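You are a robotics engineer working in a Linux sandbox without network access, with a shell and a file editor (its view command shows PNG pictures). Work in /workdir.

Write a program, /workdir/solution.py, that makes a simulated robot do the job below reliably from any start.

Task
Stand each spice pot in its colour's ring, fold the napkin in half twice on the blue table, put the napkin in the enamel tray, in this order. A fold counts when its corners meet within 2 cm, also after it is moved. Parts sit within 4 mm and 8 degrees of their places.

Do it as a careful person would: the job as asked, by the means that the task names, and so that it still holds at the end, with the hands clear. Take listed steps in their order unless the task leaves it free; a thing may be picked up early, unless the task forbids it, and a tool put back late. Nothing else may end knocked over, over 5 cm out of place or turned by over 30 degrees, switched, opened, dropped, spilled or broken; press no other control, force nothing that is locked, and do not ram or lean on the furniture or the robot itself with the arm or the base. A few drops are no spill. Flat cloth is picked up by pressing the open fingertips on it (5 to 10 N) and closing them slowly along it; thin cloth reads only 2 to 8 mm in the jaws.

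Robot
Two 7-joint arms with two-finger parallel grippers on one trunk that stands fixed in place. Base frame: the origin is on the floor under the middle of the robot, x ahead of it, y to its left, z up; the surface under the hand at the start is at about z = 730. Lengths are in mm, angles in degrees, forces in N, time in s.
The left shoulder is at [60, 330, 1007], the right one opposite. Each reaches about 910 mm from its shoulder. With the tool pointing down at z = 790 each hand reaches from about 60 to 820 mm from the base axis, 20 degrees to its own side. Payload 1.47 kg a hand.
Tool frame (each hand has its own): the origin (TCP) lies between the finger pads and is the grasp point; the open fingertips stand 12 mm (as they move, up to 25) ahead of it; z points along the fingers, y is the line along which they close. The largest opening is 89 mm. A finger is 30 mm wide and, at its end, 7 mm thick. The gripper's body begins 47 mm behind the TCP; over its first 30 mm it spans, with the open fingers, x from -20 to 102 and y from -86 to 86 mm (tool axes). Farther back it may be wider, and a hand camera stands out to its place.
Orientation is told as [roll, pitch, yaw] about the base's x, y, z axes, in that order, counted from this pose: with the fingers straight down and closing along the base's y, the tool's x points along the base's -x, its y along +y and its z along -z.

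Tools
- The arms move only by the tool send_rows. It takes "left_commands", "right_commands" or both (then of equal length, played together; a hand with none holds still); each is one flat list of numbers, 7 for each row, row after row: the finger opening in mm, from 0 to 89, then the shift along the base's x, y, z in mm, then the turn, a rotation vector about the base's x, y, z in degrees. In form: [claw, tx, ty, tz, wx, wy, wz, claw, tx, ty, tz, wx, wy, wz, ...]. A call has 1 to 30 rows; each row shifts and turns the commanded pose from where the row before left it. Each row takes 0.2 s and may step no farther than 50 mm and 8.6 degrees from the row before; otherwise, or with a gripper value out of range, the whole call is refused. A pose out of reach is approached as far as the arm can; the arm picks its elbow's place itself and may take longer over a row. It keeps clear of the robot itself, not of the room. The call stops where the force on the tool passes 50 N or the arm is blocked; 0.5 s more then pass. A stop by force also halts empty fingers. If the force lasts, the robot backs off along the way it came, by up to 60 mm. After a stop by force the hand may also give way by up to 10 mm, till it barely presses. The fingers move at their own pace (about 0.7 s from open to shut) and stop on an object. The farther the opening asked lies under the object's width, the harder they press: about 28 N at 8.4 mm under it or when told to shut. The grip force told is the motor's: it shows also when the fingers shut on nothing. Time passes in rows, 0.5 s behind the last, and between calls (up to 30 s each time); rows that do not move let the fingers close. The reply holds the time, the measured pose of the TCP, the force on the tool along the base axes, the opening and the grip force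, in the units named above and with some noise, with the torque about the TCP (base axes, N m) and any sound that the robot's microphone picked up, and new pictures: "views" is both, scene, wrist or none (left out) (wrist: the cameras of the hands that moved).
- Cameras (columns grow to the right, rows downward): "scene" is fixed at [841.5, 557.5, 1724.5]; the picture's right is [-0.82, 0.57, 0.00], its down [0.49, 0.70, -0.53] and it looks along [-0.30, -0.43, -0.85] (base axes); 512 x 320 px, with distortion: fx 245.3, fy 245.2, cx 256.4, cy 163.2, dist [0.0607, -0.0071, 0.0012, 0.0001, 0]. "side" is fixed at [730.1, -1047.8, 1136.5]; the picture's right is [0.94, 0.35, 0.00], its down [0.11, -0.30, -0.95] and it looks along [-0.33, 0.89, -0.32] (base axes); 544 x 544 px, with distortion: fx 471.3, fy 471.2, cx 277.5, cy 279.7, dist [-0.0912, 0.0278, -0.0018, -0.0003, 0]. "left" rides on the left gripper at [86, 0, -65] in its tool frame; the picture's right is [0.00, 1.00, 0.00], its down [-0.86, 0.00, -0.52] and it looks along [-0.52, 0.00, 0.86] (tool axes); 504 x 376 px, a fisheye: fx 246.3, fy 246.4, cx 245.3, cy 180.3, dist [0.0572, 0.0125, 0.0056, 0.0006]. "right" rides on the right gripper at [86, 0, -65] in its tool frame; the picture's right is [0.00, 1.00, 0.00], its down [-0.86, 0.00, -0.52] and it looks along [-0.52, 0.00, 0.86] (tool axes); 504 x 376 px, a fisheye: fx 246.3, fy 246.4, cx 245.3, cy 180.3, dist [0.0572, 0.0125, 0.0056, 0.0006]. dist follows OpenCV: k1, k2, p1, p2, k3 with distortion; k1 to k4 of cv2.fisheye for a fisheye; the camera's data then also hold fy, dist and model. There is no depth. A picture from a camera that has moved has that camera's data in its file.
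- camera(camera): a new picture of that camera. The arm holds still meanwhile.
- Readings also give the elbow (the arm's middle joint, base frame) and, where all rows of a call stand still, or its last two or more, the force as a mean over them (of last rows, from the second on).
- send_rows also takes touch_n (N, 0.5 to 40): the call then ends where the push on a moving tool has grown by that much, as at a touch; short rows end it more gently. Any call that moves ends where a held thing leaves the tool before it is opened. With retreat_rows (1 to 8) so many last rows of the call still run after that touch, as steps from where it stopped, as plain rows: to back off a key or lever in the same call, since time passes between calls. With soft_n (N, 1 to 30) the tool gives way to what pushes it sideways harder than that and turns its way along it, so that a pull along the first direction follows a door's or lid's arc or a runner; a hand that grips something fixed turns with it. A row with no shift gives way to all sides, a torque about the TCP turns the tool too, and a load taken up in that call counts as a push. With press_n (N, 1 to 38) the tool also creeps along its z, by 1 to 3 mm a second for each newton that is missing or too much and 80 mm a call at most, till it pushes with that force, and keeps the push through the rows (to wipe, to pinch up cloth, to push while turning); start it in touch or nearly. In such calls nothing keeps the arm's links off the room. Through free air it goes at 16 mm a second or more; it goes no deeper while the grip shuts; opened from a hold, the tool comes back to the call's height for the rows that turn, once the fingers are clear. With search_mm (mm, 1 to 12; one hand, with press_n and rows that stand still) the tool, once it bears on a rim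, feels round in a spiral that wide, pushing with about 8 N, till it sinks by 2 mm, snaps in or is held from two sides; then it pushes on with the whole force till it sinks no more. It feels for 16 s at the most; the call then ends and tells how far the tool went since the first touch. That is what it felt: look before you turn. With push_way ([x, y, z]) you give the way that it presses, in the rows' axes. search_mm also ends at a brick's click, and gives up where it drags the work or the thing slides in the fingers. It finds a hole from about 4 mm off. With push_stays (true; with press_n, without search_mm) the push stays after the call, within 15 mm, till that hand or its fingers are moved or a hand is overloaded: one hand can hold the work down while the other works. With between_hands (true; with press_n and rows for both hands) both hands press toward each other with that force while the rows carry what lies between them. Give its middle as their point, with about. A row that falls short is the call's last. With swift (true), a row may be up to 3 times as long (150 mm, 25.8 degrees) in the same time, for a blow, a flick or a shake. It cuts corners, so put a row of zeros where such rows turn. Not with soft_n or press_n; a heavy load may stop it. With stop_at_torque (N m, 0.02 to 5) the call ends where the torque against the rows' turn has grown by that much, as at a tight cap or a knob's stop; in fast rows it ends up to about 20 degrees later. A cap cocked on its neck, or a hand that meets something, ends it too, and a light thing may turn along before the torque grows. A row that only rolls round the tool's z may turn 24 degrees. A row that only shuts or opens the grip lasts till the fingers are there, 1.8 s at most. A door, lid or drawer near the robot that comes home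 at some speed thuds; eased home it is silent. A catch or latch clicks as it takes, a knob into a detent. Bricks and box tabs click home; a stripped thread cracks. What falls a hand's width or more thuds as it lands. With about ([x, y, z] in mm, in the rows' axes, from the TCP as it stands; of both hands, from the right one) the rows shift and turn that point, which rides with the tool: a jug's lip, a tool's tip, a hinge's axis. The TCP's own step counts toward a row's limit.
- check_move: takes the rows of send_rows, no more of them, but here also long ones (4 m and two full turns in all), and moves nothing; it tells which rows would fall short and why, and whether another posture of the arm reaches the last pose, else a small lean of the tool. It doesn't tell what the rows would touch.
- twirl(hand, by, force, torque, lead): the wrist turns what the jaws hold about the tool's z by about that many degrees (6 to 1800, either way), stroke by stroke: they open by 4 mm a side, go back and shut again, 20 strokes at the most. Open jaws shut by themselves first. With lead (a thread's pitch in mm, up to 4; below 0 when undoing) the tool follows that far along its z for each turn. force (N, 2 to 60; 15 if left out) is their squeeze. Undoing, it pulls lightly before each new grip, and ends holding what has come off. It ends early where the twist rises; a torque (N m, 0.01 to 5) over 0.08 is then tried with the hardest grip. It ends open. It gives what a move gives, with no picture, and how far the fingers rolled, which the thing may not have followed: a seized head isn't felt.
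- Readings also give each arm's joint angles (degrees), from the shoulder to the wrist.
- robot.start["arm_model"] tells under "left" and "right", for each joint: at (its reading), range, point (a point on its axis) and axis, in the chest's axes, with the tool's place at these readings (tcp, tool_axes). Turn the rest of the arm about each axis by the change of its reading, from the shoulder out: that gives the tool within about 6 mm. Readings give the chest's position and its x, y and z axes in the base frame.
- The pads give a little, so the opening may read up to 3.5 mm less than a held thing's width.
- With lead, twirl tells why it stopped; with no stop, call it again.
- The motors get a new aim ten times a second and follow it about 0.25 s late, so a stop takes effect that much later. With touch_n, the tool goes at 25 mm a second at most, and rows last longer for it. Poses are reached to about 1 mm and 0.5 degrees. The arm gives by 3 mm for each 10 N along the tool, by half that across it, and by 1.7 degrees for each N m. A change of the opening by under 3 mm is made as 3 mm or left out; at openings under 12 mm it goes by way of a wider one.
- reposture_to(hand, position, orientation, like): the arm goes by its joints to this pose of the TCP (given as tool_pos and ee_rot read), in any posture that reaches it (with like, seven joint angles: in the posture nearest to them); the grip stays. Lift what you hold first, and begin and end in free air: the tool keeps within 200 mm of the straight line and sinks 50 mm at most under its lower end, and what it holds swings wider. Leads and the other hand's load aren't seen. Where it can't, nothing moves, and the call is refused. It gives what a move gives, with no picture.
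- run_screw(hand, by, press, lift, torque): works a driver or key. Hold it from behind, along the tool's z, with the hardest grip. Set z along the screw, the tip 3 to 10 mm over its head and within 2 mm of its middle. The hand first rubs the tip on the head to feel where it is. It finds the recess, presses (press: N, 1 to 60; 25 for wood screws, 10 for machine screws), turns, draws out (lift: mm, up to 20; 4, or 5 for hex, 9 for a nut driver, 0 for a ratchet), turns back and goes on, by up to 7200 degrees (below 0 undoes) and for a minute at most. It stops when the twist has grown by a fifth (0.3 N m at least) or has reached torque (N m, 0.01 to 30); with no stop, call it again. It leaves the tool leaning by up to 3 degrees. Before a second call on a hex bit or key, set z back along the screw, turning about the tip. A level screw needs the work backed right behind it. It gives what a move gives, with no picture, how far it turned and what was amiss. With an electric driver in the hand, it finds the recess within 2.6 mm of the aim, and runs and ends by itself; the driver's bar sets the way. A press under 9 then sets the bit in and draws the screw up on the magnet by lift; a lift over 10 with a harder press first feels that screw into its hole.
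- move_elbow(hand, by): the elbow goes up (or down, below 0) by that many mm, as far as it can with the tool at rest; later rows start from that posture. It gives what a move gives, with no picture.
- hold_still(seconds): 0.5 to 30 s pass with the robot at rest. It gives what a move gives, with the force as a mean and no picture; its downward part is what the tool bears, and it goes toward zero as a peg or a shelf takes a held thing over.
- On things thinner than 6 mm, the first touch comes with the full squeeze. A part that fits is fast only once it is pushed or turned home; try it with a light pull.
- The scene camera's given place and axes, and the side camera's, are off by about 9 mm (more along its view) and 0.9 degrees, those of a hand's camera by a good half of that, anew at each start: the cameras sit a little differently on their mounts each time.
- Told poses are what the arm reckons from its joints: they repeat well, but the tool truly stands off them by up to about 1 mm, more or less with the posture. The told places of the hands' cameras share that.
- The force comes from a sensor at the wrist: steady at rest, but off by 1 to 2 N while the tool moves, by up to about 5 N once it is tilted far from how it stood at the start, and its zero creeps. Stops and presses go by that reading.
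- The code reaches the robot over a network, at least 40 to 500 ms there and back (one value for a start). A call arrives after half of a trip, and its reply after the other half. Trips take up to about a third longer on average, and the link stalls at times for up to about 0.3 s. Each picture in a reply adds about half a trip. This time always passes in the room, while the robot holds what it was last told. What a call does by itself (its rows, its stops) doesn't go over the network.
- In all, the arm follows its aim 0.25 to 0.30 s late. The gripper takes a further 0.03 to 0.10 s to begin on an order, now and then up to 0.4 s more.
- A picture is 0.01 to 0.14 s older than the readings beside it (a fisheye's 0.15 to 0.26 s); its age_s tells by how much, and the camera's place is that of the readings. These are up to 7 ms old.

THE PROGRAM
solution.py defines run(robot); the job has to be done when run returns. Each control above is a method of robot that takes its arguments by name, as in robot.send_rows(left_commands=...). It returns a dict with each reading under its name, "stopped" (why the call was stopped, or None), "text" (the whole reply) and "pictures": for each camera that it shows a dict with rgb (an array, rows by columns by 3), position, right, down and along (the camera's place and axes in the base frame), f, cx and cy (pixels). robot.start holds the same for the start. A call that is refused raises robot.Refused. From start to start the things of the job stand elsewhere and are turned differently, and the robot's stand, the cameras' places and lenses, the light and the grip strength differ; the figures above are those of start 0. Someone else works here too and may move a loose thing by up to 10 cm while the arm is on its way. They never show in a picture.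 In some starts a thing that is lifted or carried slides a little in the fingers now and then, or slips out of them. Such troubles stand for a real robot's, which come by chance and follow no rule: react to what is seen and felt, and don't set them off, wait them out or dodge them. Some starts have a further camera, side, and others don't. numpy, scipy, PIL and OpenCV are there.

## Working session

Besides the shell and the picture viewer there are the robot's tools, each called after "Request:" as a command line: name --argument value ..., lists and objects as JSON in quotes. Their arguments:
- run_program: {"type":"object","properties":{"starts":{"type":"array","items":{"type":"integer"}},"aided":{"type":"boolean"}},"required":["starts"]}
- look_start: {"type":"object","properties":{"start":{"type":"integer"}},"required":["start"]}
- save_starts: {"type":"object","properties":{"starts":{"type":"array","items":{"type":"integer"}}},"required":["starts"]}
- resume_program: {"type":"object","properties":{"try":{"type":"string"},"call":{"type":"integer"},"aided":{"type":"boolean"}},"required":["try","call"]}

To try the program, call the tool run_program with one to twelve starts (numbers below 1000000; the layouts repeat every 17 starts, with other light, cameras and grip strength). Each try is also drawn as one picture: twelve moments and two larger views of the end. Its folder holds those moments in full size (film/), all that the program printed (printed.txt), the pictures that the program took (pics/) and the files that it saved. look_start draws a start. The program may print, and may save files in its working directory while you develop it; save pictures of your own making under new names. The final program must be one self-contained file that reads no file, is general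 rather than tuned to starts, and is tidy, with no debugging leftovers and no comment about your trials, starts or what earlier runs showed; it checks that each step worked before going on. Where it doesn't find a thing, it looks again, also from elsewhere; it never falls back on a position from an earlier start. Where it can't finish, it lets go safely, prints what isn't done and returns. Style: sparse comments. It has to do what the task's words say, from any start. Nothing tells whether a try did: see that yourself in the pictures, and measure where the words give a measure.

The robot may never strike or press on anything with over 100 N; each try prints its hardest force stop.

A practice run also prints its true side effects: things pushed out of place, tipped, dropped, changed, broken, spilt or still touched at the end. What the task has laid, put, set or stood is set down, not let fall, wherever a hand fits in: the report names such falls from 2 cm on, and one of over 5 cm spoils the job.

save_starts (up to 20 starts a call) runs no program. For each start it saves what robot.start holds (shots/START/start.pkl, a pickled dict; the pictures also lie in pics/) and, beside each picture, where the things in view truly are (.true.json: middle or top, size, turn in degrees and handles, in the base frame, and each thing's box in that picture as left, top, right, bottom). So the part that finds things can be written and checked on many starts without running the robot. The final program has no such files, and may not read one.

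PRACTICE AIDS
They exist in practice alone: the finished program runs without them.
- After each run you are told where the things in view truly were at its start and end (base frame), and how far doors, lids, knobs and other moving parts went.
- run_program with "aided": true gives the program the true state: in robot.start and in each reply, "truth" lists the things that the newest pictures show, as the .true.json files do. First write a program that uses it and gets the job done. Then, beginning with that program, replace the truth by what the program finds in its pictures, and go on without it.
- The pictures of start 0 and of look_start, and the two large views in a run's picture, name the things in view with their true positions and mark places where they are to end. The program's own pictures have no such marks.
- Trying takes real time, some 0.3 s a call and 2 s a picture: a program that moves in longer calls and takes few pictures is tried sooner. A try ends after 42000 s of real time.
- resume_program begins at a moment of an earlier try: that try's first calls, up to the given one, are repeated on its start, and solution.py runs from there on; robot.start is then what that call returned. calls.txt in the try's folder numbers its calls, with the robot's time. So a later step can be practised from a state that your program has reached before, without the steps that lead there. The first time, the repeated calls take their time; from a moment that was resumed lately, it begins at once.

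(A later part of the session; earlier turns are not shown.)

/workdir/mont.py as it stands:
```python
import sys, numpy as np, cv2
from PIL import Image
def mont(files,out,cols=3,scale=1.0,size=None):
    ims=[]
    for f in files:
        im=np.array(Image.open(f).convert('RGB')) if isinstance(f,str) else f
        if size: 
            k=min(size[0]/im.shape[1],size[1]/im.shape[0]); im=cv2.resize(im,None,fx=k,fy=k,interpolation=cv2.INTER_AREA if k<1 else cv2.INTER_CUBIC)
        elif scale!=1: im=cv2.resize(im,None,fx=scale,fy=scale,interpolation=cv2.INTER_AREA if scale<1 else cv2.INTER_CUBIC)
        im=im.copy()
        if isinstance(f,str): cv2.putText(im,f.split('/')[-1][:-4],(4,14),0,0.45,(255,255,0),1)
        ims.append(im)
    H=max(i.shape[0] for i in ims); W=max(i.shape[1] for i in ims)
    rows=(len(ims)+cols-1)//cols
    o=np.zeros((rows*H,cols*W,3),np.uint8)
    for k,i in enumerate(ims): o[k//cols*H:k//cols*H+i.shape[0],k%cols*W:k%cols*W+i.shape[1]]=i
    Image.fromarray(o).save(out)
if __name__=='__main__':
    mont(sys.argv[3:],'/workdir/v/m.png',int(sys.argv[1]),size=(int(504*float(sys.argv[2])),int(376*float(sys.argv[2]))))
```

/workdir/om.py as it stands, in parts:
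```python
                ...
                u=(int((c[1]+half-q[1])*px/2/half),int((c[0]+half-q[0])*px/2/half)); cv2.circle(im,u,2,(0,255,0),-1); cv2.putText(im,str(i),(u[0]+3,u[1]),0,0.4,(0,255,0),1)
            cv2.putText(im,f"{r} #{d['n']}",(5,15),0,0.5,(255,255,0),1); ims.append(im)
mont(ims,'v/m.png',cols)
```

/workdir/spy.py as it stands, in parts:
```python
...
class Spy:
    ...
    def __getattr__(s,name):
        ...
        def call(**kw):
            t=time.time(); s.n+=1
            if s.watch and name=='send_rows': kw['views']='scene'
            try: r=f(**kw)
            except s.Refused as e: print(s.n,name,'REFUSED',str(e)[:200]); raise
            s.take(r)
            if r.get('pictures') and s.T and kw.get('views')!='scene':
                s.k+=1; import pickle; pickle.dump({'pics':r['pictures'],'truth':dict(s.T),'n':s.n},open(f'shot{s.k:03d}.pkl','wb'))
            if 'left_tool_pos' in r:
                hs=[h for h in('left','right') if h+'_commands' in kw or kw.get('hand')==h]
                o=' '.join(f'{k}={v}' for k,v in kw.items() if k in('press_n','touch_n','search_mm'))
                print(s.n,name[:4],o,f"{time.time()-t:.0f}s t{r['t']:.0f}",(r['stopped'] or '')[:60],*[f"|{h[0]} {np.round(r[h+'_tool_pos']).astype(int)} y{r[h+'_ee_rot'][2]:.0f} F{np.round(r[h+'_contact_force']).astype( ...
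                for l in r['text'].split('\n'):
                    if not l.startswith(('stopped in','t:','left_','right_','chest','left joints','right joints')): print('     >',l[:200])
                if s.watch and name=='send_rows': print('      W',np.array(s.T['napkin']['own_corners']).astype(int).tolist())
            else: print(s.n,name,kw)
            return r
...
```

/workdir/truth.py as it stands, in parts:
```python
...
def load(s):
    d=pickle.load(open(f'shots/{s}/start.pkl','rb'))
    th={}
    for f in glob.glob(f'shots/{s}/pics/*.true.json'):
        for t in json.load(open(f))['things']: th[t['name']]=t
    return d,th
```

Request:
resume_program --try "116_start703" --call 137 --aided true

```text
start 703: the program ran to its end; ended at 303 s after 5 calls; force stops 0; side effects: napkin is still touched; picture: runs/122_start703/film.png
truly, at the start (base frame, mm): spice stand middle [494.0, -321.0, 743.0], turned 5.0 degrees; salt pot middle [272.0, -456.0, 758.0], turned -80.0 degrees; pepper pot middle [495.0, -532.0, 758.0], turned 64.0 degrees; chilli pot middle [408.0, -513.0, 758.0], turned 58.0 degrees; turmeric pot middle [505.0, -459.0, 758.0], turned 19.0 degrees; coriander pot middle [735.0, -555.0, 758.0], turned 35.0 degrees; cumin pot middle [642.0, -549.0, 758.0], turned -63.0 degrees; ginger pot middle [464.0, -597.0, 758.0], turned 33.0 degrees; cloves pot middle [565.0, -655.0, 758.0], turned 108.0 degrees; napkin middle [565.0, 315.0, 749.0], its own corners [[544.0, 436.0, 735.0], [416.0, 271.0, 735.0], [561.0, 183.0, 735.0], [699.0, 355.0, 735.0]], 39% lying open; blue table top [640.0, -55.0, 730.0], turned -90.0 degrees; linen tray top [566.0, 313.0, 734.0], turned -121.0 degrees; yellow t-shirt middle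 [730.0, -47.0, 763.0], its own corners (two of the hem, then the upper outer ends) [[677.0, -126.0, 732.0], [657.0, 49.0, 735.0], [725.0, 20.0, 731.0], [733.0, -69.0, 731.0]], the middle of its top edge [747.0, 17.0, 732.0], 18% lying open; enamel tray middle [566.0, 313.0, 742.0], turned -121.0 degrees; folded teal t-shirt middle [778.0, -362.0, 761.0], turned -89.0 degrees; inner sleeve middle [470.0, -765.0, 767.0], turned 0.0 degrees
truly, at the end (base frame, mm): spice stand middle [494.0, -321.0, 743.0], turned 5.0 degrees; salt pot middle [272.0, -456.0, 758.0], turned -80.0 degrees; pepper pot middle [495.0, -532.0, 758.0], turned 64.0 degrees; chilli pot middle [408.0, -513.0, 758.0], turned 58.0 degrees; turmeric pot middle [505.0, -459.0, 758.0], turned 19.0 degrees; coriander pot middle [735.0, -555.0, 758.0], turned 35.0 degrees; cumin pot middle [642.0, -549.0, 758.0], turned -63.0 degrees; ginger pot middle [464.0, -597.0, 758.0], turned 33.0 degrees; cloves pot middle [565.0, -655.0, 758.0], turned 108.0 degrees; napkin middle [365.0, 25.0, 740.0], its own corners [[412.0, 198.0, 732.0], [447.0, 137.0, 799.0], [444.0, -130.0, 731.0], [443.0, -127.0, 731.0]], 46% lying open; blue table top [640.0, -55.0, 730.0], turned -90.0 degrees; linen tray top [350.0, 384.0, 734.0], turned 180.0 degrees; enamel tray middle [350.0, 384.0, 742.0], turned 180.0 degrees; yellow t-shirt middle [730.0, -47.0, 763.0], its own corners (two of the hem, then the upper outer ends) [[677.0, -126.0, 732.0], [657.0, 49.0, 735.0], [725.0, 20.0, 731.0], [733.0, -69.0, 731.0]], the middle of its top edge [747.0, 17.0, 732.0], 18% lying open
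truly, parts that move: door lever turns from 0 (shut) to 40 (open) degrees: -0 at the start, -0 to -0 on the way, -0 at the end
```

```bash
cd /workdir; cut -c1-200 runs/122_start703/log.txt; cat > jaw.py <<'E'
# jaw.py cols run:n,n ...  crops of the hand camera round the fingertips
import sys,glob,pickle,cv2,numpy as np
from mont import mont
ims=[]
for a in sys.argv[2:]:
    r,ns=a.split(':'); ns=[int(n) for n in ns.split(',')] if ns else None
    for f in sorted(glob.glob(f'runs/{r}*/shot*.pkl')):
        d=pickle.load(open(f,'rb'))
        if ns and d['n'] not in ns: continue
        for h,p in d['pics'].items():
            im=cv2.resize(p['rgb'][170:320,160:330],None,fx=2.2,fy=2.2,interpolation=cv2.INTER_CUBIC); cv2.putText(im,f"{r} #{d['n']}",(5,15),0,0.5,(255,255,0),1); ims.append(im)
mont(ims,'v/m.png',int(sys.argv[1]))
E
python3 jaw.py 2 122:
```

```text
   ## variant {}
1 send press_n=9 28s t297  |l [438 171 756] y-178 F[-1  2  9] gap6.8 g4 T[ 30 160 -40] |r [297 170 756] y2 F[1 1 9] gap2.4 g8 T[  0 -30  10]
2 send  24s t300  |l [437 171 760] y-178 F[0 0 0] gap1.5 g28 |r [295 167 756] y2 F[0 0 2] gap2.4 g8
3 camera {'camera': 'left'}
   NAP  #3 [[444, 196, 732], [447, 170, 750], [444, -130, 731], [443, -127, 731]] 0.49 752.0 d [31, 300, 3, 323, 326, 297]
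4 send  13s t302  |l [438 136 810] y-178 F[1 0 0] gap1.5 g28 |r [296 131 809] y2 F[0 0 0] gap2.4 g8
5 camera {'camera': 'left'}
   NAP  #5 [[411, 198, 732], [448, 137, 799], [444, -130, 731], [443, -127, 731]] 0.46 800.0 d [97, 275, 3, 326, 329, 272]
```

View /workdir/v/m.png

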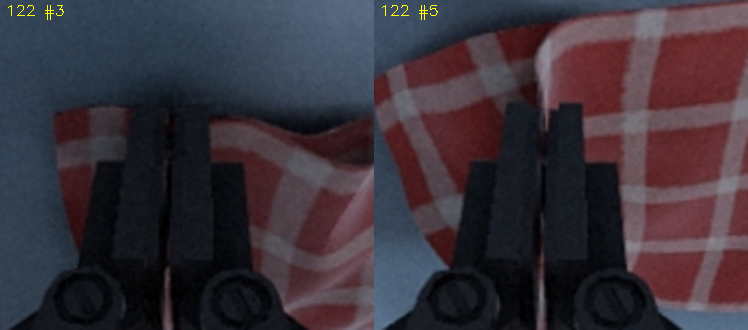

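```bash
cd /workdir && echo "[{'split':True},{'step':0.6},{'force':15}]" > vs.txt; echo 0 > q.txt; grep "NAP  #132" runs/116_start703/log.txt
```

```text
   NAP  #132 [[446, 211, 731], [451, 196, 732], [448, -134, 731], [447, -131, 731]] 0.52 748.0 d [15, 330, 3, 342, 345, 327]
```

Request:
resume_program --try "116_start703" --call 137 --aided true

```text
start 703: the program ran to its end; ended at 308 s after 12 calls; force stops 0; side effects: napkin is still touched; picture: runs/123_start703/film.png
truly, at the start (base frame, mm): spice stand middle [494.0, -321.0, 743.0], turned 5.0 degrees; salt pot middle [272.0, -456.0, 758.0], turned -80.0 degrees; pepper pot middle [495.0, -532.0, 758.0], turned 64.0 degrees; chilli pot middle [408.0, -513.0, 758.0], turned 58.0 degrees; turmeric pot middle [505.0, -459.0, 758.0], turned 19.0 degrees; coriander pot middle [735.0, -555.0, 758.0], turned 35.0 degrees; cumin pot middle [642.0, -549.0, 758.0], turned -63.0 degrees; ginger pot middle [464.0, -597.0, 758.0], turned 33.0 degrees; cloves pot middle [565.0, -655.0, 758.0], turned 108.0 degrees; napkin middle [565.0, 315.0, 749.0], its own corners [[544.0, 436.0, 735.0], [416.0, 271.0, 735.0], [561.0, 183.0, 735.0], [699.0, 355.0, 735.0]], 39% lying open; blue table top [640.0, -55.0, 730.0], turned -90.0 degrees; linen tray top [566.0, 313.0, 734.0], turned -121.0 degrees; yellow t-shirt middle [730.0, -47.0, 763.0], its own corners (two of the hem, then the upper outer ends) [[677.0, -126.0, 732.0], [657.0, 49.0, 735.0], [725.0, 20.0, 731.0], [733.0, -69.0, 731.0]], the middle of its top edge [747.0, 17.0, 732.0], 18% lying open; enamel tray middle [566.0, 313.0, 742.0], turned -121.0 degrees; folded teal t-shirt middle [778.0, -362.0, 761.0], turned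 -89.0 degrees; inner sleeve middle [470.0, -765.0, 767.0], turned 0.0 degrees
truly, at the end (base frame, mm): spice stand middle [494.0, -321.0, 743.0], turned 5.0 degrees; salt pot middle [272.0, -456.0, 758.0], turned -80.0 degrees; pepper pot middle [495.0, -532.0, 758.0], turned 64.0 degrees; chilli pot middle [408.0, -513.0, 758.0], turned 58.0 degrees; turmeric pot middle [505.0, -459.0, 758.0], turned 19.0 degrees; coriander pot middle [735.0, -555.0, 758.0], turned 35.0 degrees; cumin pot middle [642.0, -549.0, 758.0], turned -63.0 degrees; ginger pot middle [464.0, -597.0, 758.0], turned 33.0 degrees; cloves pot middle [565.0, -655.0, 758.0], turned 108.0 degrees; napkin middle [366.0, 27.0, 739.0], its own corners [[430.0, 207.0, 737.0], [446.0, 137.0, 800.0], [444.0, -130.0, 731.0], [442.0, -127.0, 731.0]], 47% lying open; blue table top [640.0, -55.0, 730.0], turned -90.0 degrees; linen tray top [350.0, 384.0, 734.0], turned 180.0 degrees; enamel tray middle [350.0, 384.0, 742.0], turned 180.0 degrees; yellow t-shirt middle [730.0, -47.0, 763.0], its own corners (two of the hem, then the upper outer ends) [[677.0, -126.0, 732.0], [657.0, 49.0, 735.0], [725.0, 20.0, 731.0], [733.0, -69.0, 731.0]], the middle of its top edge [747.0, 17.0, 732.0], 18% lying open
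```

```bash
cd /workdir; cut -c1-200 runs/123_start703/log.txt | grep -v camera; python3 jaw.py 3 123:
```

```text
   ## variant {'split': True}
1 send press_n=9 8s t295  |l [438 190 755] y-178 F[-1  3 10] gap41.1 g2 T[ 20 150 -10] |r [295 189 754] y2 F[0 2 7] gap42.3 g2 T[110  50 -10]
   NAP  #2 [[448, 209, 731], [452, 199, 732], [445, -131, 731], [443, -128, 731]] 0.52 748.0 d [10, 330, 3, 337, 340, 327]
3 send press_n=9 9s t297  |l [438 184 756] y-178 F[-1  3  9] gap28.4 g2 T[ 20 140 -10] |r [295 183 756] y2 F[1 3 7] gap29.2 g1 T[130  90 -10]
   NAP  #4 [[447, 197, 730], [451, 195, 732], [444, -130, 731], [442, -127, 731]] 0.51 748.0 d [4, 325, 3, 324, 327, 322]
5 send press_n=9 10s t299  |l [437 177 756] y-178 F[0 2 8] gap15.1 g2 T[-10 140 -30] |r [296 176 756] y2 F[1 2 8] gap15.1 g1 T[50 50 20]
   NAP  #6 [[445, 183, 730], [449, 182, 731], [444, -130, 731], [442, -127, 731]] 0.49 750.0 d [4, 312, 3, 310, 313, 309]
7 send press_n=9 22s t302  |l [438 171 756] y-178 F[-1  2  8] gap5.6 g6 T[  0 190 -30] |r [296 170 756] y2 F[ 0  0 10] gap4.4 g8 T[-10 -10 -10]
   NAP  #8 [[442, 173, 730], [447, 168, 745], [444, -130, 731], [442, -127, 731]] 0.47 751.0 d [16, 298, 3, 300, 303, 295]
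9 send  18s t305  |l [437 171 760] y-178 F[1 0 0] gap1.5 g27 |r [294 166 757] y2 F[1 0 1] gap1.5 g28
   NAP  #10 [[444, 194, 731], [446, 170, 750], [444, -130, 731], [442, -127, 731]] 0.49 751.0 d [30, 300, 3, 321, 324, 297]
11 send  9s t307  |l [438 137 810] y-178 F[1 0 0] gap1.5 g28 |r [295 130 809] y2 F[0 0 0] gap1.5 g28
   NAP  #12 [[430, 207, 738], [446, 137, 800], [444, -130, 731], [442, -127, 731]] 0.47 801.0 d [94, 275, 3, 334, 337, 272]
```

View /workdir/v/m.png

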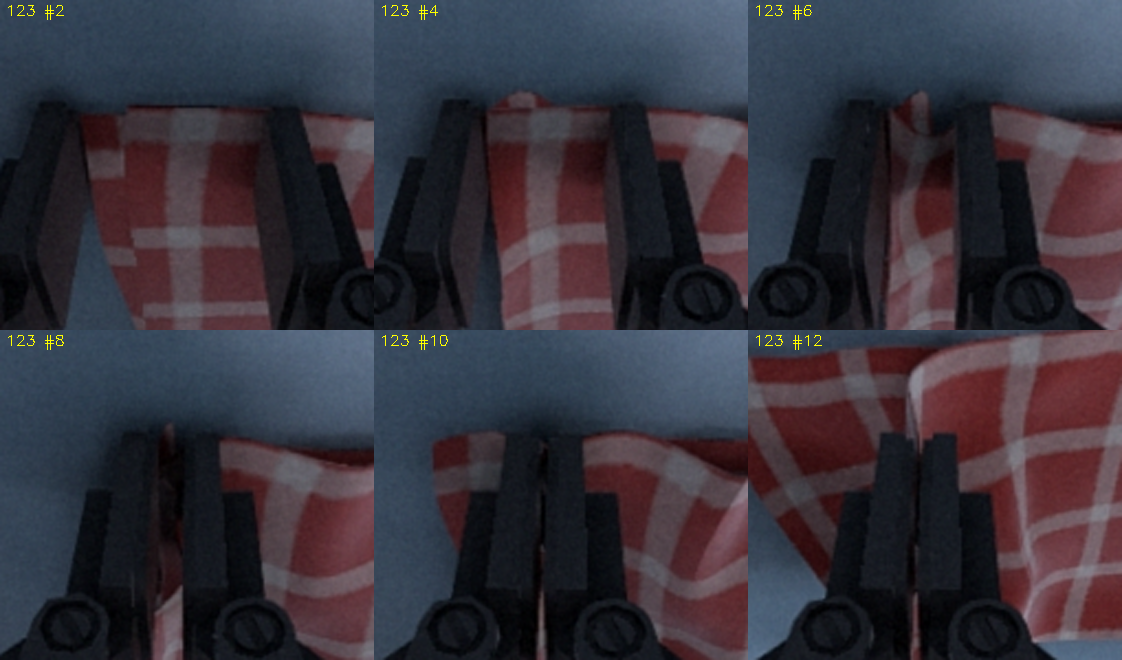

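Request:
resume_program --try "116_start703" --call 137 --aided true

```text
start 703: the program ran to its end; ended at 303 s after 5 calls; force stops 0; side effects: napkin is still touched; picture: runs/124_start703/film.png
truly, at the start (base frame, mm): spice stand middle [494.0, -321.0, 743.0], turned 5.0 degrees; salt pot middle [272.0, -456.0, 758.0], turned -80.0 degrees; pepper pot middle [495.0, -532.0, 758.0], turned 64.0 degrees; chilli pot middle [408.0, -513.0, 758.0], turned 58.0 degrees; turmeric pot middle [505.0, -459.0, 758.0], turned 19.0 degrees; coriander pot middle [735.0, -555.0, 758.0], turned 35.0 degrees; cumin pot middle [642.0, -549.0, 758.0], turned -63.0 degrees; ginger pot middle [464.0, -597.0, 758.0], turned 33.0 degrees; cloves pot middle [565.0, -655.0, 758.0], turned 108.0 degrees; napkin middle [565.0, 315.0, 749.0], its own corners [[544.0, 436.0, 735.0], [416.0, 271.0, 735.0], [561.0, 183.0, 735.0], [699.0, 355.0, 735.0]], 39% lying open; blue table top [640.0, -55.0, 730.0], turned -90.0 degrees; linen tray top [566.0, 313.0, 734.0], turned -121.0 degrees; yellow t-shirt middle [730.0, -47.0, 763.0], its own corners (two of the hem, then the upper outer ends) [[677.0, -126.0, 732.0], [657.0, 49.0, 735.0], [725.0, 20.0, 731.0], [733.0, -69.0, 731.0]], the middle of its top edge [747.0, 17.0, 732.0], 18% lying open; enamel tray middle [566.0, 313.0, 742.0], turned -121.0 degrees; folded teal t-shirt middle [778.0, -362.0, 761.0], turned -89.0 degrees; inner sleeve middle [470.0, -765.0, 767.0], turned 0.0 degrees
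truly, at the end (base frame, mm): spice stand middle [494.0, -321.0, 743.0], turned 5.0 degrees; salt pot middle [272.0, -456.0, 758.0], turned -80.0 degrees; pepper pot middle [495.0, -532.0, 758.0], turned 64.0 degrees; chilli pot middle [408.0, -513.0, 758.0], turned 58.0 degrees; turmeric pot middle [505.0, -459.0, 758.0], turned 19.0 degrees; coriander pot middle [735.0, -555.0, 758.0], turned 35.0 degrees; cumin pot middle [642.0, -549.0, 758.0], turned -63.0 degrees; ginger pot middle [464.0, -597.0, 758.0], turned 33.0 degrees; cloves pot middle [565.0, -655.0, 758.0], turned 108.0 degrees; napkin middle [370.0, 26.0, 742.0], its own corners [[443.0, 137.0, 787.0], [447.0, 136.0, 809.0], [448.0, -128.0, 731.0], [446.0, -125.0, 731.0]], 42% lying open; blue table top [640.0, -55.0, 730.0], turned -90.0 degrees; linen tray top [350.0, 384.0, 734.0], turned 180.0 degrees; enamel tray middle [350.0, 384.0, 742.0], turned 180.0 degrees; yellow t-shirt middle [730.0, -47.0, 763.0], its own corners (two of the hem, then the upper outer ends) [[677.0, -126.0, 732.0], [657.0, 49.0, 735.0], [725.0, 20.0, 731.0], [733.0, -69.0, 731.0]], the middle of its top edge [747.0, 17.0, 732.0], 18% lying open
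```

Request:
resume_program --try "116_start703" --call 137 --aided true

```text
start 703: the program ran to its end; ended at 302 s after 5 calls; force stops 0; side effects: napkin is still touched; picture: runs/125_start703/film.png
truly, at the start (base frame, mm): spice stand middle [494.0, -321.0, 743.0], turned 5.0 degrees; salt pot middle [272.0, -456.0, 758.0], turned -80.0 degrees; pepper pot middle [495.0, -532.0, 758.0], turned 64.0 degrees; chilli pot middle [408.0, -513.0, 758.0], turned 58.0 degrees; turmeric pot middle [505.0, -459.0, 758.0], turned 19.0 degrees; coriander pot middle [735.0, -555.0, 758.0], turned 35.0 degrees; cumin pot middle [642.0, -549.0, 758.0], turned -63.0 degrees; ginger pot middle [464.0, -597.0, 758.0], turned 33.0 degrees; cloves pot middle [565.0, -655.0, 758.0], turned 108.0 degrees; napkin middle [565.0, 315.0, 749.0], its own corners [[544.0, 436.0, 735.0], [416.0, 271.0, 735.0], [561.0, 183.0, 735.0], [699.0, 355.0, 735.0]], 39% lying open; blue table top [640.0, -55.0, 730.0], turned -90.0 degrees; linen tray top [566.0, 313.0, 734.0], turned -121.0 degrees; yellow t-shirt middle [730.0, -47.0, 763.0], its own corners (two of the hem, then the upper outer ends) [[677.0, -126.0, 732.0], [657.0, 49.0, 735.0], [725.0, 20.0, 731.0], [733.0, -69.0, 731.0]], the middle of its top edge [747.0, 17.0, 732.0], 18% lying open; enamel tray middle [566.0, 313.0, 742.0], turned -121.0 degrees; folded teal t-shirt middle [778.0, -362.0, 761.0], turned -89.0 degrees; inner sleeve middle [470.0, -765.0, 767.0], turned 0.0 degrees
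truly, at the end (base frame, mm): spice stand middle [494.0, -321.0, 743.0], turned 5.0 degrees; salt pot middle [272.0, -456.0, 758.0], turned -80.0 degrees; pepper pot middle [495.0, -532.0, 758.0], turned 64.0 degrees; chilli pot middle [408.0, -513.0, 758.0], turned 58.0 degrees; turmeric pot middle [505.0, -459.0, 758.0], turned 19.0 degrees; coriander pot middle [735.0, -555.0, 758.0], turned 35.0 degrees; cumin pot middle [642.0, -549.0, 758.0], turned -63.0 degrees; ginger pot middle [464.0, -597.0, 758.0], turned 33.0 degrees; cloves pot middle [565.0, -655.0, 758.0], turned 108.0 degrees; napkin middle [366.0, 25.0, 739.0], its own corners [[414.0, 198.0, 733.0], [449.0, 138.0, 799.0], [444.0, -130.0, 731.0], [442.0, -127.0, 731.0]], 46% lying open; blue table top [640.0, -55.0, 730.0], turned -90.0 degrees; linen tray top [350.0, 384.0, 734.0], turned 180.0 degrees; enamel tray middle [350.0, 384.0, 742.0], turned 180.0 degrees; yellow t-shirt middle [730.0, -47.0, 763.0], its own corners (two of the hem, then the upper outer ends) [[677.0, -126.0, 732.0], [657.0, 49.0, 735.0], [725.0, 20.0, 731.0], [733.0, -69.0, 731.0]], the middle of its top edge [747.0, 17.0, 732.0], 18% lying open
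```

```bash
cd /workdir; cat runs/12[45]_start703/log.txt | cut -c1-170 | grep -v camera; python3 jaw.py 4 124: 125:; grep -n "DEEP" *.bak | grep "=" | grep -v "def\|+\|short" | head
```

```text
   ## variant {'step': 0.6}
1 send press_n=9 25s t297  |l [437 169 760] y-178 F[-2  0  9] gap2.4 g28 T[-60 150 -10] |r [298 168 756] y2 F[2 1 9] gap2.0 g28 T[ 30 -40  10]
2 send  25s t300  |l [437 170 763] y-178 F[0 0 0] gap2.4 g28 |r [295 165 757] y2 F[1 0 2] gap2.0 g28
   NAP  #3 [[442, 170, 740], [445, 170, 762], [448, -128, 731], [446, -125, 731]] 0.47 762.0 d [22, 299, 3, 295, 298, 296]
4 send  13s t302  |l [438 136 810] y-178 F[0 0 0] gap2.4 g28 |r [295 131 809] y2 F[1 0 0] gap2.0 g28
   NAP  #5 [[443, 137, 787], [447, 136, 809], [448, -128, 731], [446, -125, 731]] 0.42 809.0 d [22, 275, 3, 267, 270, 272]
   ## variant {'force': 15}
1 send press_n=15 28s t297  |l [438 171 756] y-178 F[-2  3 14] gap7.1 g7 T[ 20 220 -50] |r [297 172 756] y2 F[ 1  3 14] gap4.1 g4 T[ 10 -10  10]
2 send  18s t300  |l [437 171 757] y-178 F[0 0 0] gap1.5 g28 |r [297 169 756] y2 F[1 1 6] gap4.1 g4
   NAP  #3 [[447, 191, 731], [448, 170, 746], [444, -130, 731], [442, -127, 731]] 0.49 751.0 d [25, 300, 3, 318, 321, 297]
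4 send  11s t302  |l [438 138 810] y-178 F[1 0 0] gap1.5 g28 |r [296 129 805] y2 F[1 0 0] gap2.0 g29
   NAP  #5 [[414, 198, 733], [449, 138, 799], [444, -130, 731], [442, -127, 731]] 0.46 800.0 d [95, 276, 3, 326, 329, 273]
m6_v2.bak:2:DEEP, MARGIN, FLAP = 44, 12, 56
m6_v2.bak:145:        ahead, radius, span = unit(finish - start), norm(finish - start) / 2 - DEEP, self.span()
m6_v3.bak:2:DEEP, MARGIN, FLAP = 44, 12, 52
m6_v3.bak:142:        ahead, radius, span = unit(finish - start), norm(finish - start) / 2 - DEEP, self.span()
m6_v4.bak:2:DEEP, MARGIN, FLAP = 44, 12, 55
```

```bash
cd /workdir && sed -i "s/ if 'press_n' in kw else '')+/ if name=='send_rows' else '')+/" spy.py && echo "[{'step':0.6,'split':True},{'step':-0.3,'split':True}]" > vs.txt; echo 0 > q.txt
```

```text
(no output)
```

Request:
resume_program --try "116_start703" --call 137 --aided true

```text
start 703: the program ran to its end; ended at 308 s after 12 calls; force stops 0; side effects: napkin is still touched; picture: runs/126_start703/film.png
truly, at the start (base frame, mm): spice stand middle [494.0, -321.0, 743.0], turned 5.0 degrees; salt pot middle [272.0, -456.0, 758.0], turned -80.0 degrees; pepper pot middle [495.0, -532.0, 758.0], turned 64.0 degrees; chilli pot middle [408.0, -513.0, 758.0], turned 58.0 degrees; turmeric pot middle [505.0, -459.0, 758.0], turned 19.0 degrees; coriander pot middle [735.0, -555.0, 758.0], turned 35.0 degrees; cumin pot middle [642.0, -549.0, 758.0], turned -63.0 degrees; ginger pot middle [464.0, -597.0, 758.0], turned 33.0 degrees; cloves pot middle [565.0, -655.0, 758.0], turned 108.0 degrees; napkin middle [565.0, 315.0, 749.0], its own corners [[544.0, 436.0, 735.0], [416.0, 271.0, 735.0], [561.0, 183.0, 735.0], [699.0, 355.0, 735.0]],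 39% lying open; blue table top [640.0, -55.0, 730.0], turned -90.0 degrees; linen tray top [566.0, 313.0, 734.0], turned -121.0 degrees; yellow t-shirt middle [730.0, -47.0, 763.0], its own corners (two of the hem, then the upper outer ends) [[677.0, -126.0, 732.0], [657.0, 49.0, 735.0], [725.0, 20.0, 731.0], [733.0, -69.0, 731.0]], the middle of its top edge [747.0, 17.0, 732.0], 18% lying open; enamel tray middle [566.0, 313.0, 742.0], turned -121.0 degrees; folded teal t-shirt middle [778.0, -362.0, 761.0], turned -89.0 degrees; inner sleeve middle [470.0, -765.0, 767.0], turned 0.0 degrees
truly, at the end (base frame, mm): spice stand middle [494.0, -321.0, 743.0], turned 5.0 degrees; salt pot middle [272.0, -456.0, 758.0], turned -80.0 degrees; pepper pot middle [495.0, -532.0, 758.0], turned 64.0 degrees; chilli pot middle [408.0, -513.0, 758.0], turned 58.0 degrees; turmeric pot middle [505.0, -459.0, 758.0], turned 19.0 degrees; coriander pot middle [735.0, -555.0, 758.0], turned 35.0 degrees; cumin pot middle [642.0, -549.0, 758.0], turned -63.0 degrees; ginger pot middle [464.0, -597.0, 758.0], turned 33.0 degrees; cloves pot middle [565.0, -655.0, 758.0], turned 108.0 degrees; napkin middle [369.0, 24.0, 742.0], its own corners [[446.0, 137.0, 782.0], [449.0, 136.0, 810.0], [446.0, -130.0, 731.0], [444.0, -126.0, 731.0]], 43% lying open; blue table top [640.0, -55.0, 730.0], turned -90.0 degrees; linen tray top [350.0, 384.0, 734.0], turned 180.0 degrees; enamel tray middle [350.0, 384.0, 742.0], turned 180.0 degrees; yellow t-shirt middle [730.0, -47.0, 763.0], its own corners (two of the hem, then the upper outer ends) [[677.0, -126.0, 732.0], [657.0, 49.0, 735.0], [725.0, 20.0, 731.0], [733.0, -69.0, 731.0]], the middle of its top edge [747.0, 17.0, 732.0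], 18% lying open
```

Request:
resume_program --try "116_start703" --call 137 --aided true

```text
start 703: the program ran to its end; ended at 308 s after 12 calls; force stops 0; side effects: napkin is still touched; picture: runs/127_start703/film.png
truly, at the start (base frame, mm): spice stand middle [494.0, -321.0, 743.0], turned 5.0 degrees; salt pot middle [272.0, -456.0, 758.0], turned -80.0 degrees; pepper pot middle [495.0, -532.0, 758.0], turned 64.0 degrees; chilli pot middle [408.0, -513.0, 758.0], turned 58.0 degrees; turmeric pot middle [505.0, -459.0, 758.0], turned 19.0 degrees; coriander pot middle [735.0, -555.0, 758.0], turned 35.0 degrees; cumin pot middle [642.0, -549.0, 758.0], turned -63.0 degrees; ginger pot middle [464.0, -597.0, 758.0], turned 33.0 degrees; cloves pot middle [565.0, -655.0, 758.0], turned 108.0 degrees; napkin middle [565.0, 315.0, 749.0], its own corners [[544.0, 436.0, 735.0], [416.0, 271.0, 735.0], [561.0, 183.0, 735.0], [699.0, 355.0, 735.0]], 39% lying open; blue table top [640.0, -55.0, 730.0], turned -90.0 degrees; linen tray top [566.0, 313.0, 734.0], turned -121.0 degrees; yellow t-shirt middle [730.0, -47.0, 763.0], its own corners (two of the hem, then the upper outer ends) [[677.0, -126.0, 732.0], [657.0, 49.0, 735.0], [725.0, 20.0, 731.0], [733.0, -69.0, 731.0]], the middle of its top edge [747.0, 17.0, 732.0], 18% lying open; enamel tray middle [566.0, 313.0, 742.0], turned -121.0 degrees; folded teal t-shirt middle [778.0, -362.0, 761.0], turned -89.0 degrees; inner sleeve middle [470.0, -765.0, 767.0], turned 0.0 degrees
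truly, at the end (base frame, mm): spice stand middle [494.0, -321.0, 743.0], turned 5.0 degrees; salt pot middle [272.0, -456.0, 758.0], turned -80.0 degrees; pepper pot middle [495.0, -532.0, 758.0], turned 64.0 degrees; chilli pot middle [408.0, -513.0, 758.0], turned 58.0 degrees; turmeric pot middle [505.0, -459.0, 758.0], turned 19.0 degrees; coriander pot middle [735.0, -555.0, 758.0], turned 35.0 degrees; cumin pot middle [642.0, -549.0, 758.0], turned -63.0 degrees; ginger pot middle [464.0, -597.0, 758.0], turned 33.0 degrees; cloves pot middle [565.0, -655.0, 758.0], turned 108.0 degrees; napkin middle [366.0, 28.0, 742.0], its own corners [[445.0, 137.0, 780.0], [441.0, 136.0, 808.0], [442.0, -128.0, 731.0], [440.0, -125.0, 731.0]], 43% lying open; blue table top [640.0, -55.0, 730.0], turned -90.0 degrees; linen tray top [350.0, 384.0, 734.0], turned 180.0 degrees; enamel tray middle [350.0, 384.0, 742.0], turned 180.0 degrees; yellow t-shirt middle [730.0, -47.0, 763.0], its own corners (two of the hem, then the upper outer ends) [[677.0, -126.0, 732.0], [657.0, 49.0, 735.0], [725.0, 20.0, 731.0], [733.0, -69.0, 731.0]], the middle of its top edge [747.0, 17.0, 732.0], 18% lying open
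```

```bash
cd /workdir; cat runs/12[67]_start703/log.txt | sed 's/\], \[4[0-9][0-9], -.*//' | cut -c1-170 | grep -v camera; python3 jaw.py 4 126:2,4,6,12 127:2,4,6,12
```

```text
   ## variant {'step': 0.6, 'split': True}
1 send press_n=9 6s t295  |l [438 188 754] y-178 F[0 1 8] gap41.1 g2 T[-100  110  -20] |r [295 187 754] y2 F[0 0 8] gap42.8 g2 T[-40  70   0]
   NAP  #2 [[448, 207, 731], [452, 199, 732
3 send press_n=9 9s t297  |l [438 181 755] y-178 F[-1  0 10] gap28.1 g2 T[-120  120  -50] |r [296 180 755] y2 F[1 0 8] gap27.5 g1 T[ 0 20  0]
   NAP  #4 [[446, 194, 730], [450, 189, 748
5 send press_n=9 9s t299  |l [438 176 756] y-178 F[-2  3 12] gap15.6 g2 T[ 50 190 -20] |r [296 176 756] y2 F[1 2 9] gap15.1 g1 T[-10  10  20]
   NAP  #6 [[443, 181, 732], [450, 182, 751
7 send press_n=9 21s t302  |l [438 171 758] y-178 F[0 2 9] gap7.1 g11 T[-20  90   0] |r [297 169 757] y2 F[2 2 9] gap5.6 g4 T[ 70 -70  20]
   NAP  #8 [[443, 173, 734], [451, 173, 755
9 send  24s t305  |l [437 170 763] y-178 F[0 0 1] gap2.4 g28 T[ 10 100 -10] |r [295 165 757] y2 F[2 0 2] gap1.5 g28 T[20 50 10]
   NAP  #10 [[445, 170, 735], [448, 170, 763
11 send  12s t308  |l [438 136 810] y-178 F[1 0 0] gap2.4 g28 T[ 10 110   0] |r [295 131 808] y2 F[0 0 0] gap1.5 g28 T[30 70  0]
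   NAP  #12 [[446, 137, 783], [449, 136, 810
   ## variant {'step': -0.3, 'split': True}
1 send press_n=9 8s t295  |l [438 186 754] y-178 F[ 0 -1  9] gap41.7 g2 T[-270  100  -20] |r [295 185 754] y2 F[ 0 -2 10] gap43.2 g2 T[-160   40   10]
   NAP  #2 [[448, 205, 731], [452, 198, 732
3 send press_n=9 10s t297  |l [438 180 755] y-178 F[ 0  0 10] gap29.2 g3 T[-100  130  -10] |r [296 180 755] y2 F[0 1 8] gap28.7 g1 T[ 10  70 -30]
   NAP  #4 [[446, 194, 730], [449, 192, 745
5 send press_n=9 10s t299  |l [438 175 756] y-178 F[-1  3 11] gap15.6 g3 T[ 40 150 -10] |r [297 175 756] y2 F[ 2  2 10] gap14.8 g2 T[ 30 -20  20]
   NAP  #6 [[442, 181, 733], [446, 181, 753
7 send press_n=9 17s t302  |l [437 169 758] y-178 F[-1  2  8] gap5.3 g5 T[ 30 220 -20] |r [298 169 760] y2 F[ 1  2 11] gap3.2 g12 T[120  10   0]
   NAP  #8 [[441, 170, 735], [439, 167, 754
9 send  21s t305  |l [437 169 761] y-178 F[0 0 1] gap2.4 g28 T[ 10 140   0] |r [296 165 760] y2 F[2 0 3] gap3.2 g11 T[20 40 10]
   NAP  #10 [[444, 170, 732], [440, 169, 760
11 send  18s t307  |l [438 136 809] y-178 F[1 0 0] gap2.4 g28 T[-10 100 -10] |r [296 131 808] y2 F[0 0 0] gap3.2 g12 T[50 70  0]
   NAP  #12 [[445, 137, 780], [441, 136, 808
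```

View /workdir/v/m.png

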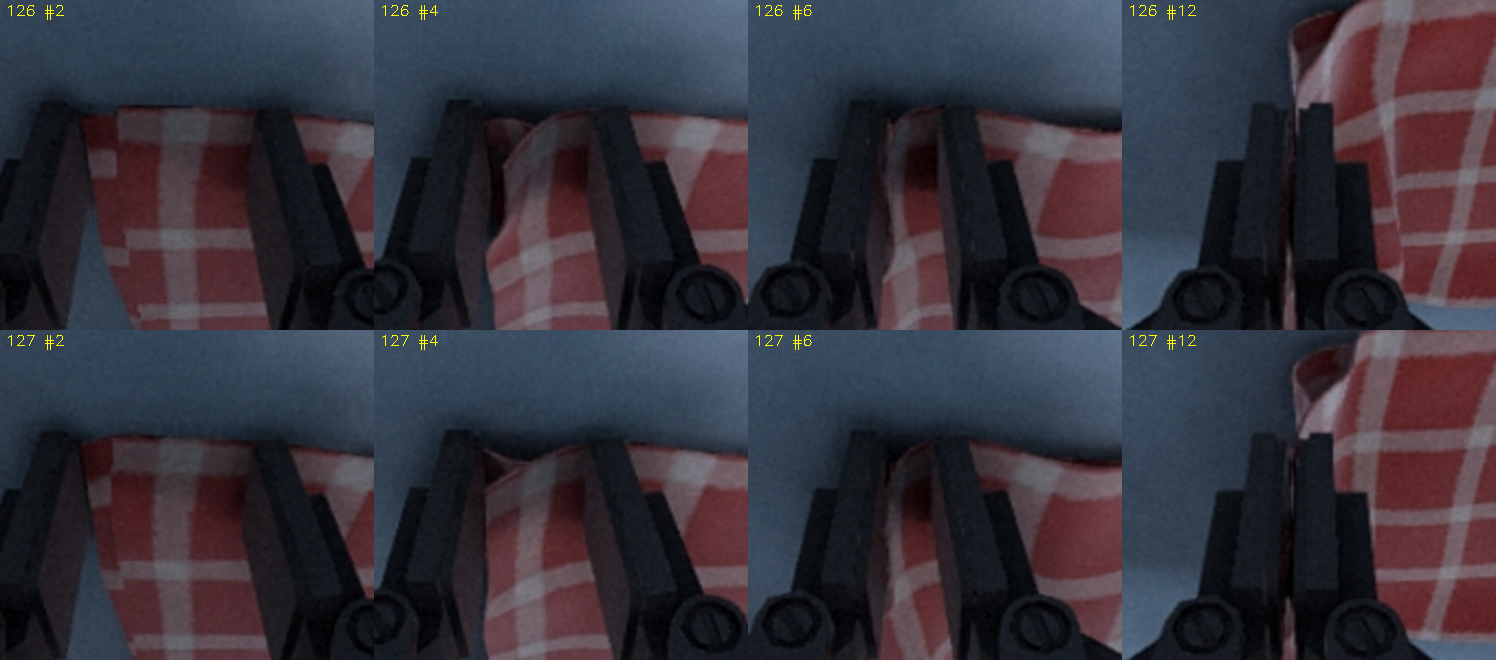

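```bash
cd /workdir; grep -h -B2 -A2 "REFUSED" runs/11[1-6]_*/log.txt | grep -v "NAP\|^--" | cut -c1-150 | head -60
```

```text
25 repo  1s t37  |l [ 444 -279  924] y122 F[0 0 0] gap88.8 g0 q[56 38  2 77 -2 45  1] e145
26 camera {'camera': 'left'}
27 reposture_to REFUSED it found no way there; nothing moved
28 repo  3s t41  |l [ 461 -268 1000] y-168 F[0 0 0] gap88.8 g0 q[56 51  0 38  0 80 68] e113
29 camera {'camera': 'left'}
346 send  1s t679  |r [293 285 838] y2 F[-1  0  0] gap49.6 g0
     > right hand out of reach, approached as far as the arm can: row 1 (row 1: the arm would meet the other arm; short by 43.0 mm and 0.0 degrees)
347 reposture_to REFUSED it found no way there; nothing moved
348 send  4s t683  |r [ 328 -400  999] y2 F[0 0 0] gap49.6 g0
349 send  2s t685  |l [435 290 877] y-178 F[0 0 0] gap88.0 g0
540 send  8s t1117 stopped in row 3 (right hand): the held thing left the tool; |l [422  18 823] y-168 F[0 1 0] gap77.1 g0 |r [283 -11 822] y12 F[ 0  
541 send  2s t1118  |r [283 -11 881] y12 F[ 0  0 -1] gap77.6 g0
542 reposture_to REFUSED it found no way there; nothing moved
543 send  3s t1122  |r [ 329 -400  999] y12 F[ 0  0 -1] gap77.6 g0
544 send  1s t1123  |l [422  18 880] y-168 F[0 1 0] gap77.1 g0
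185 send  7s t325 stopped in row 3 (right hand): the held thing left the tool; |l [465  26 824] y-178 F[ 0  0 -1] gap78.0 g0 |r [324  20 822] y2 F[0 0
186 send  1s t326  |r [324  20 879] y2 F[0 0 0] gap77.6 g0
187 reposture_to REFUSED it found no way there; nothing moved
188 send  5s t330  |r [ 331 -400 1001] y2 F[0 0 0] gap77.6 g0
189 send  3s t331  |l [465  26 881] y-178 F[0 0 0] gap78.0 g0
25 repo  2s t40  |l [ 444 -279  924] y122 F[0 0 0] gap88.9 g0 q[56 38  2 77 -2 45  1] e144
26 camera {'camera': 'left'}
27 reposture_to REFUSED it found no way there; nothing moved
28 repo  4s t43  |l [ 462 -268 1000] y-167 F[0 0 0] gap88.9 g0 q[57 51 -2 39  2 80 68] e114
29 camera {'camera': 'left'}
275 send  7s t587 stopped in row 3 (left hand): the held thing left the tool;  |l [428  38 823] y-178 F[0 0 0] gap77.6 g0 |r [289  34 820] y2 F[0 0 0]
276 send  1s t588  |r [288  34 880] y2 F[0 0 0] gap77.2 g0
277 reposture_to REFUSED it found no way there; nothing moved
278 send  3s t592  |r [ 330 -400  999] y2 F[0 0 0] gap77.2 g0
279 send  1s t593  |l [428  39 880] y-178 F[0 0 0] gap77.6 g0
25 repo  3s t40  |l [ 460 -303  928] y122 F[0 1 0] gap88.7 g0 q[57 66  2 25 -2 80  0] e87
26 camera {'camera': 'left'}
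27 reposture_to REFUSED it found no way there; nothing moved
28 repo  5s t44  |l [ 460 -268 1001] y-168 F[0 0 0] gap88.7 g0 q[57 51 -3 38  2 80 68] e112
29 camera {'camera': 'left'}
165 send  1s t308  |l [431   6 880] y-179 F[0 0 1] gap88.2 g0
166 send  1s t309  |l [432   6 890] y-179 F[1 0 1] gap88.2 g0
167 reposture_to REFUSED it found no way there; nothing moved
   ## napkin None
201 send  5s t375 stopped in row 3 (right hand): the held thing left the tool; |l [449 145 823] y-176 F[0 0 0] gap78.0 g0 |r [315 135 822] y4 F[1 0 0]
202 send  1s t376  |r [316 135 880] y4 F[1 0 0] gap78.0 g0
203 reposture_to REFUSED it found no way there; nothing moved
204 send  3s t380  |r [ 330 -399  999] y4 F[1 0 0] gap78.0 g0
205 send  2s t381  |l [449 145 880] y-176 F[0 0 0] gap78.0 g0
```

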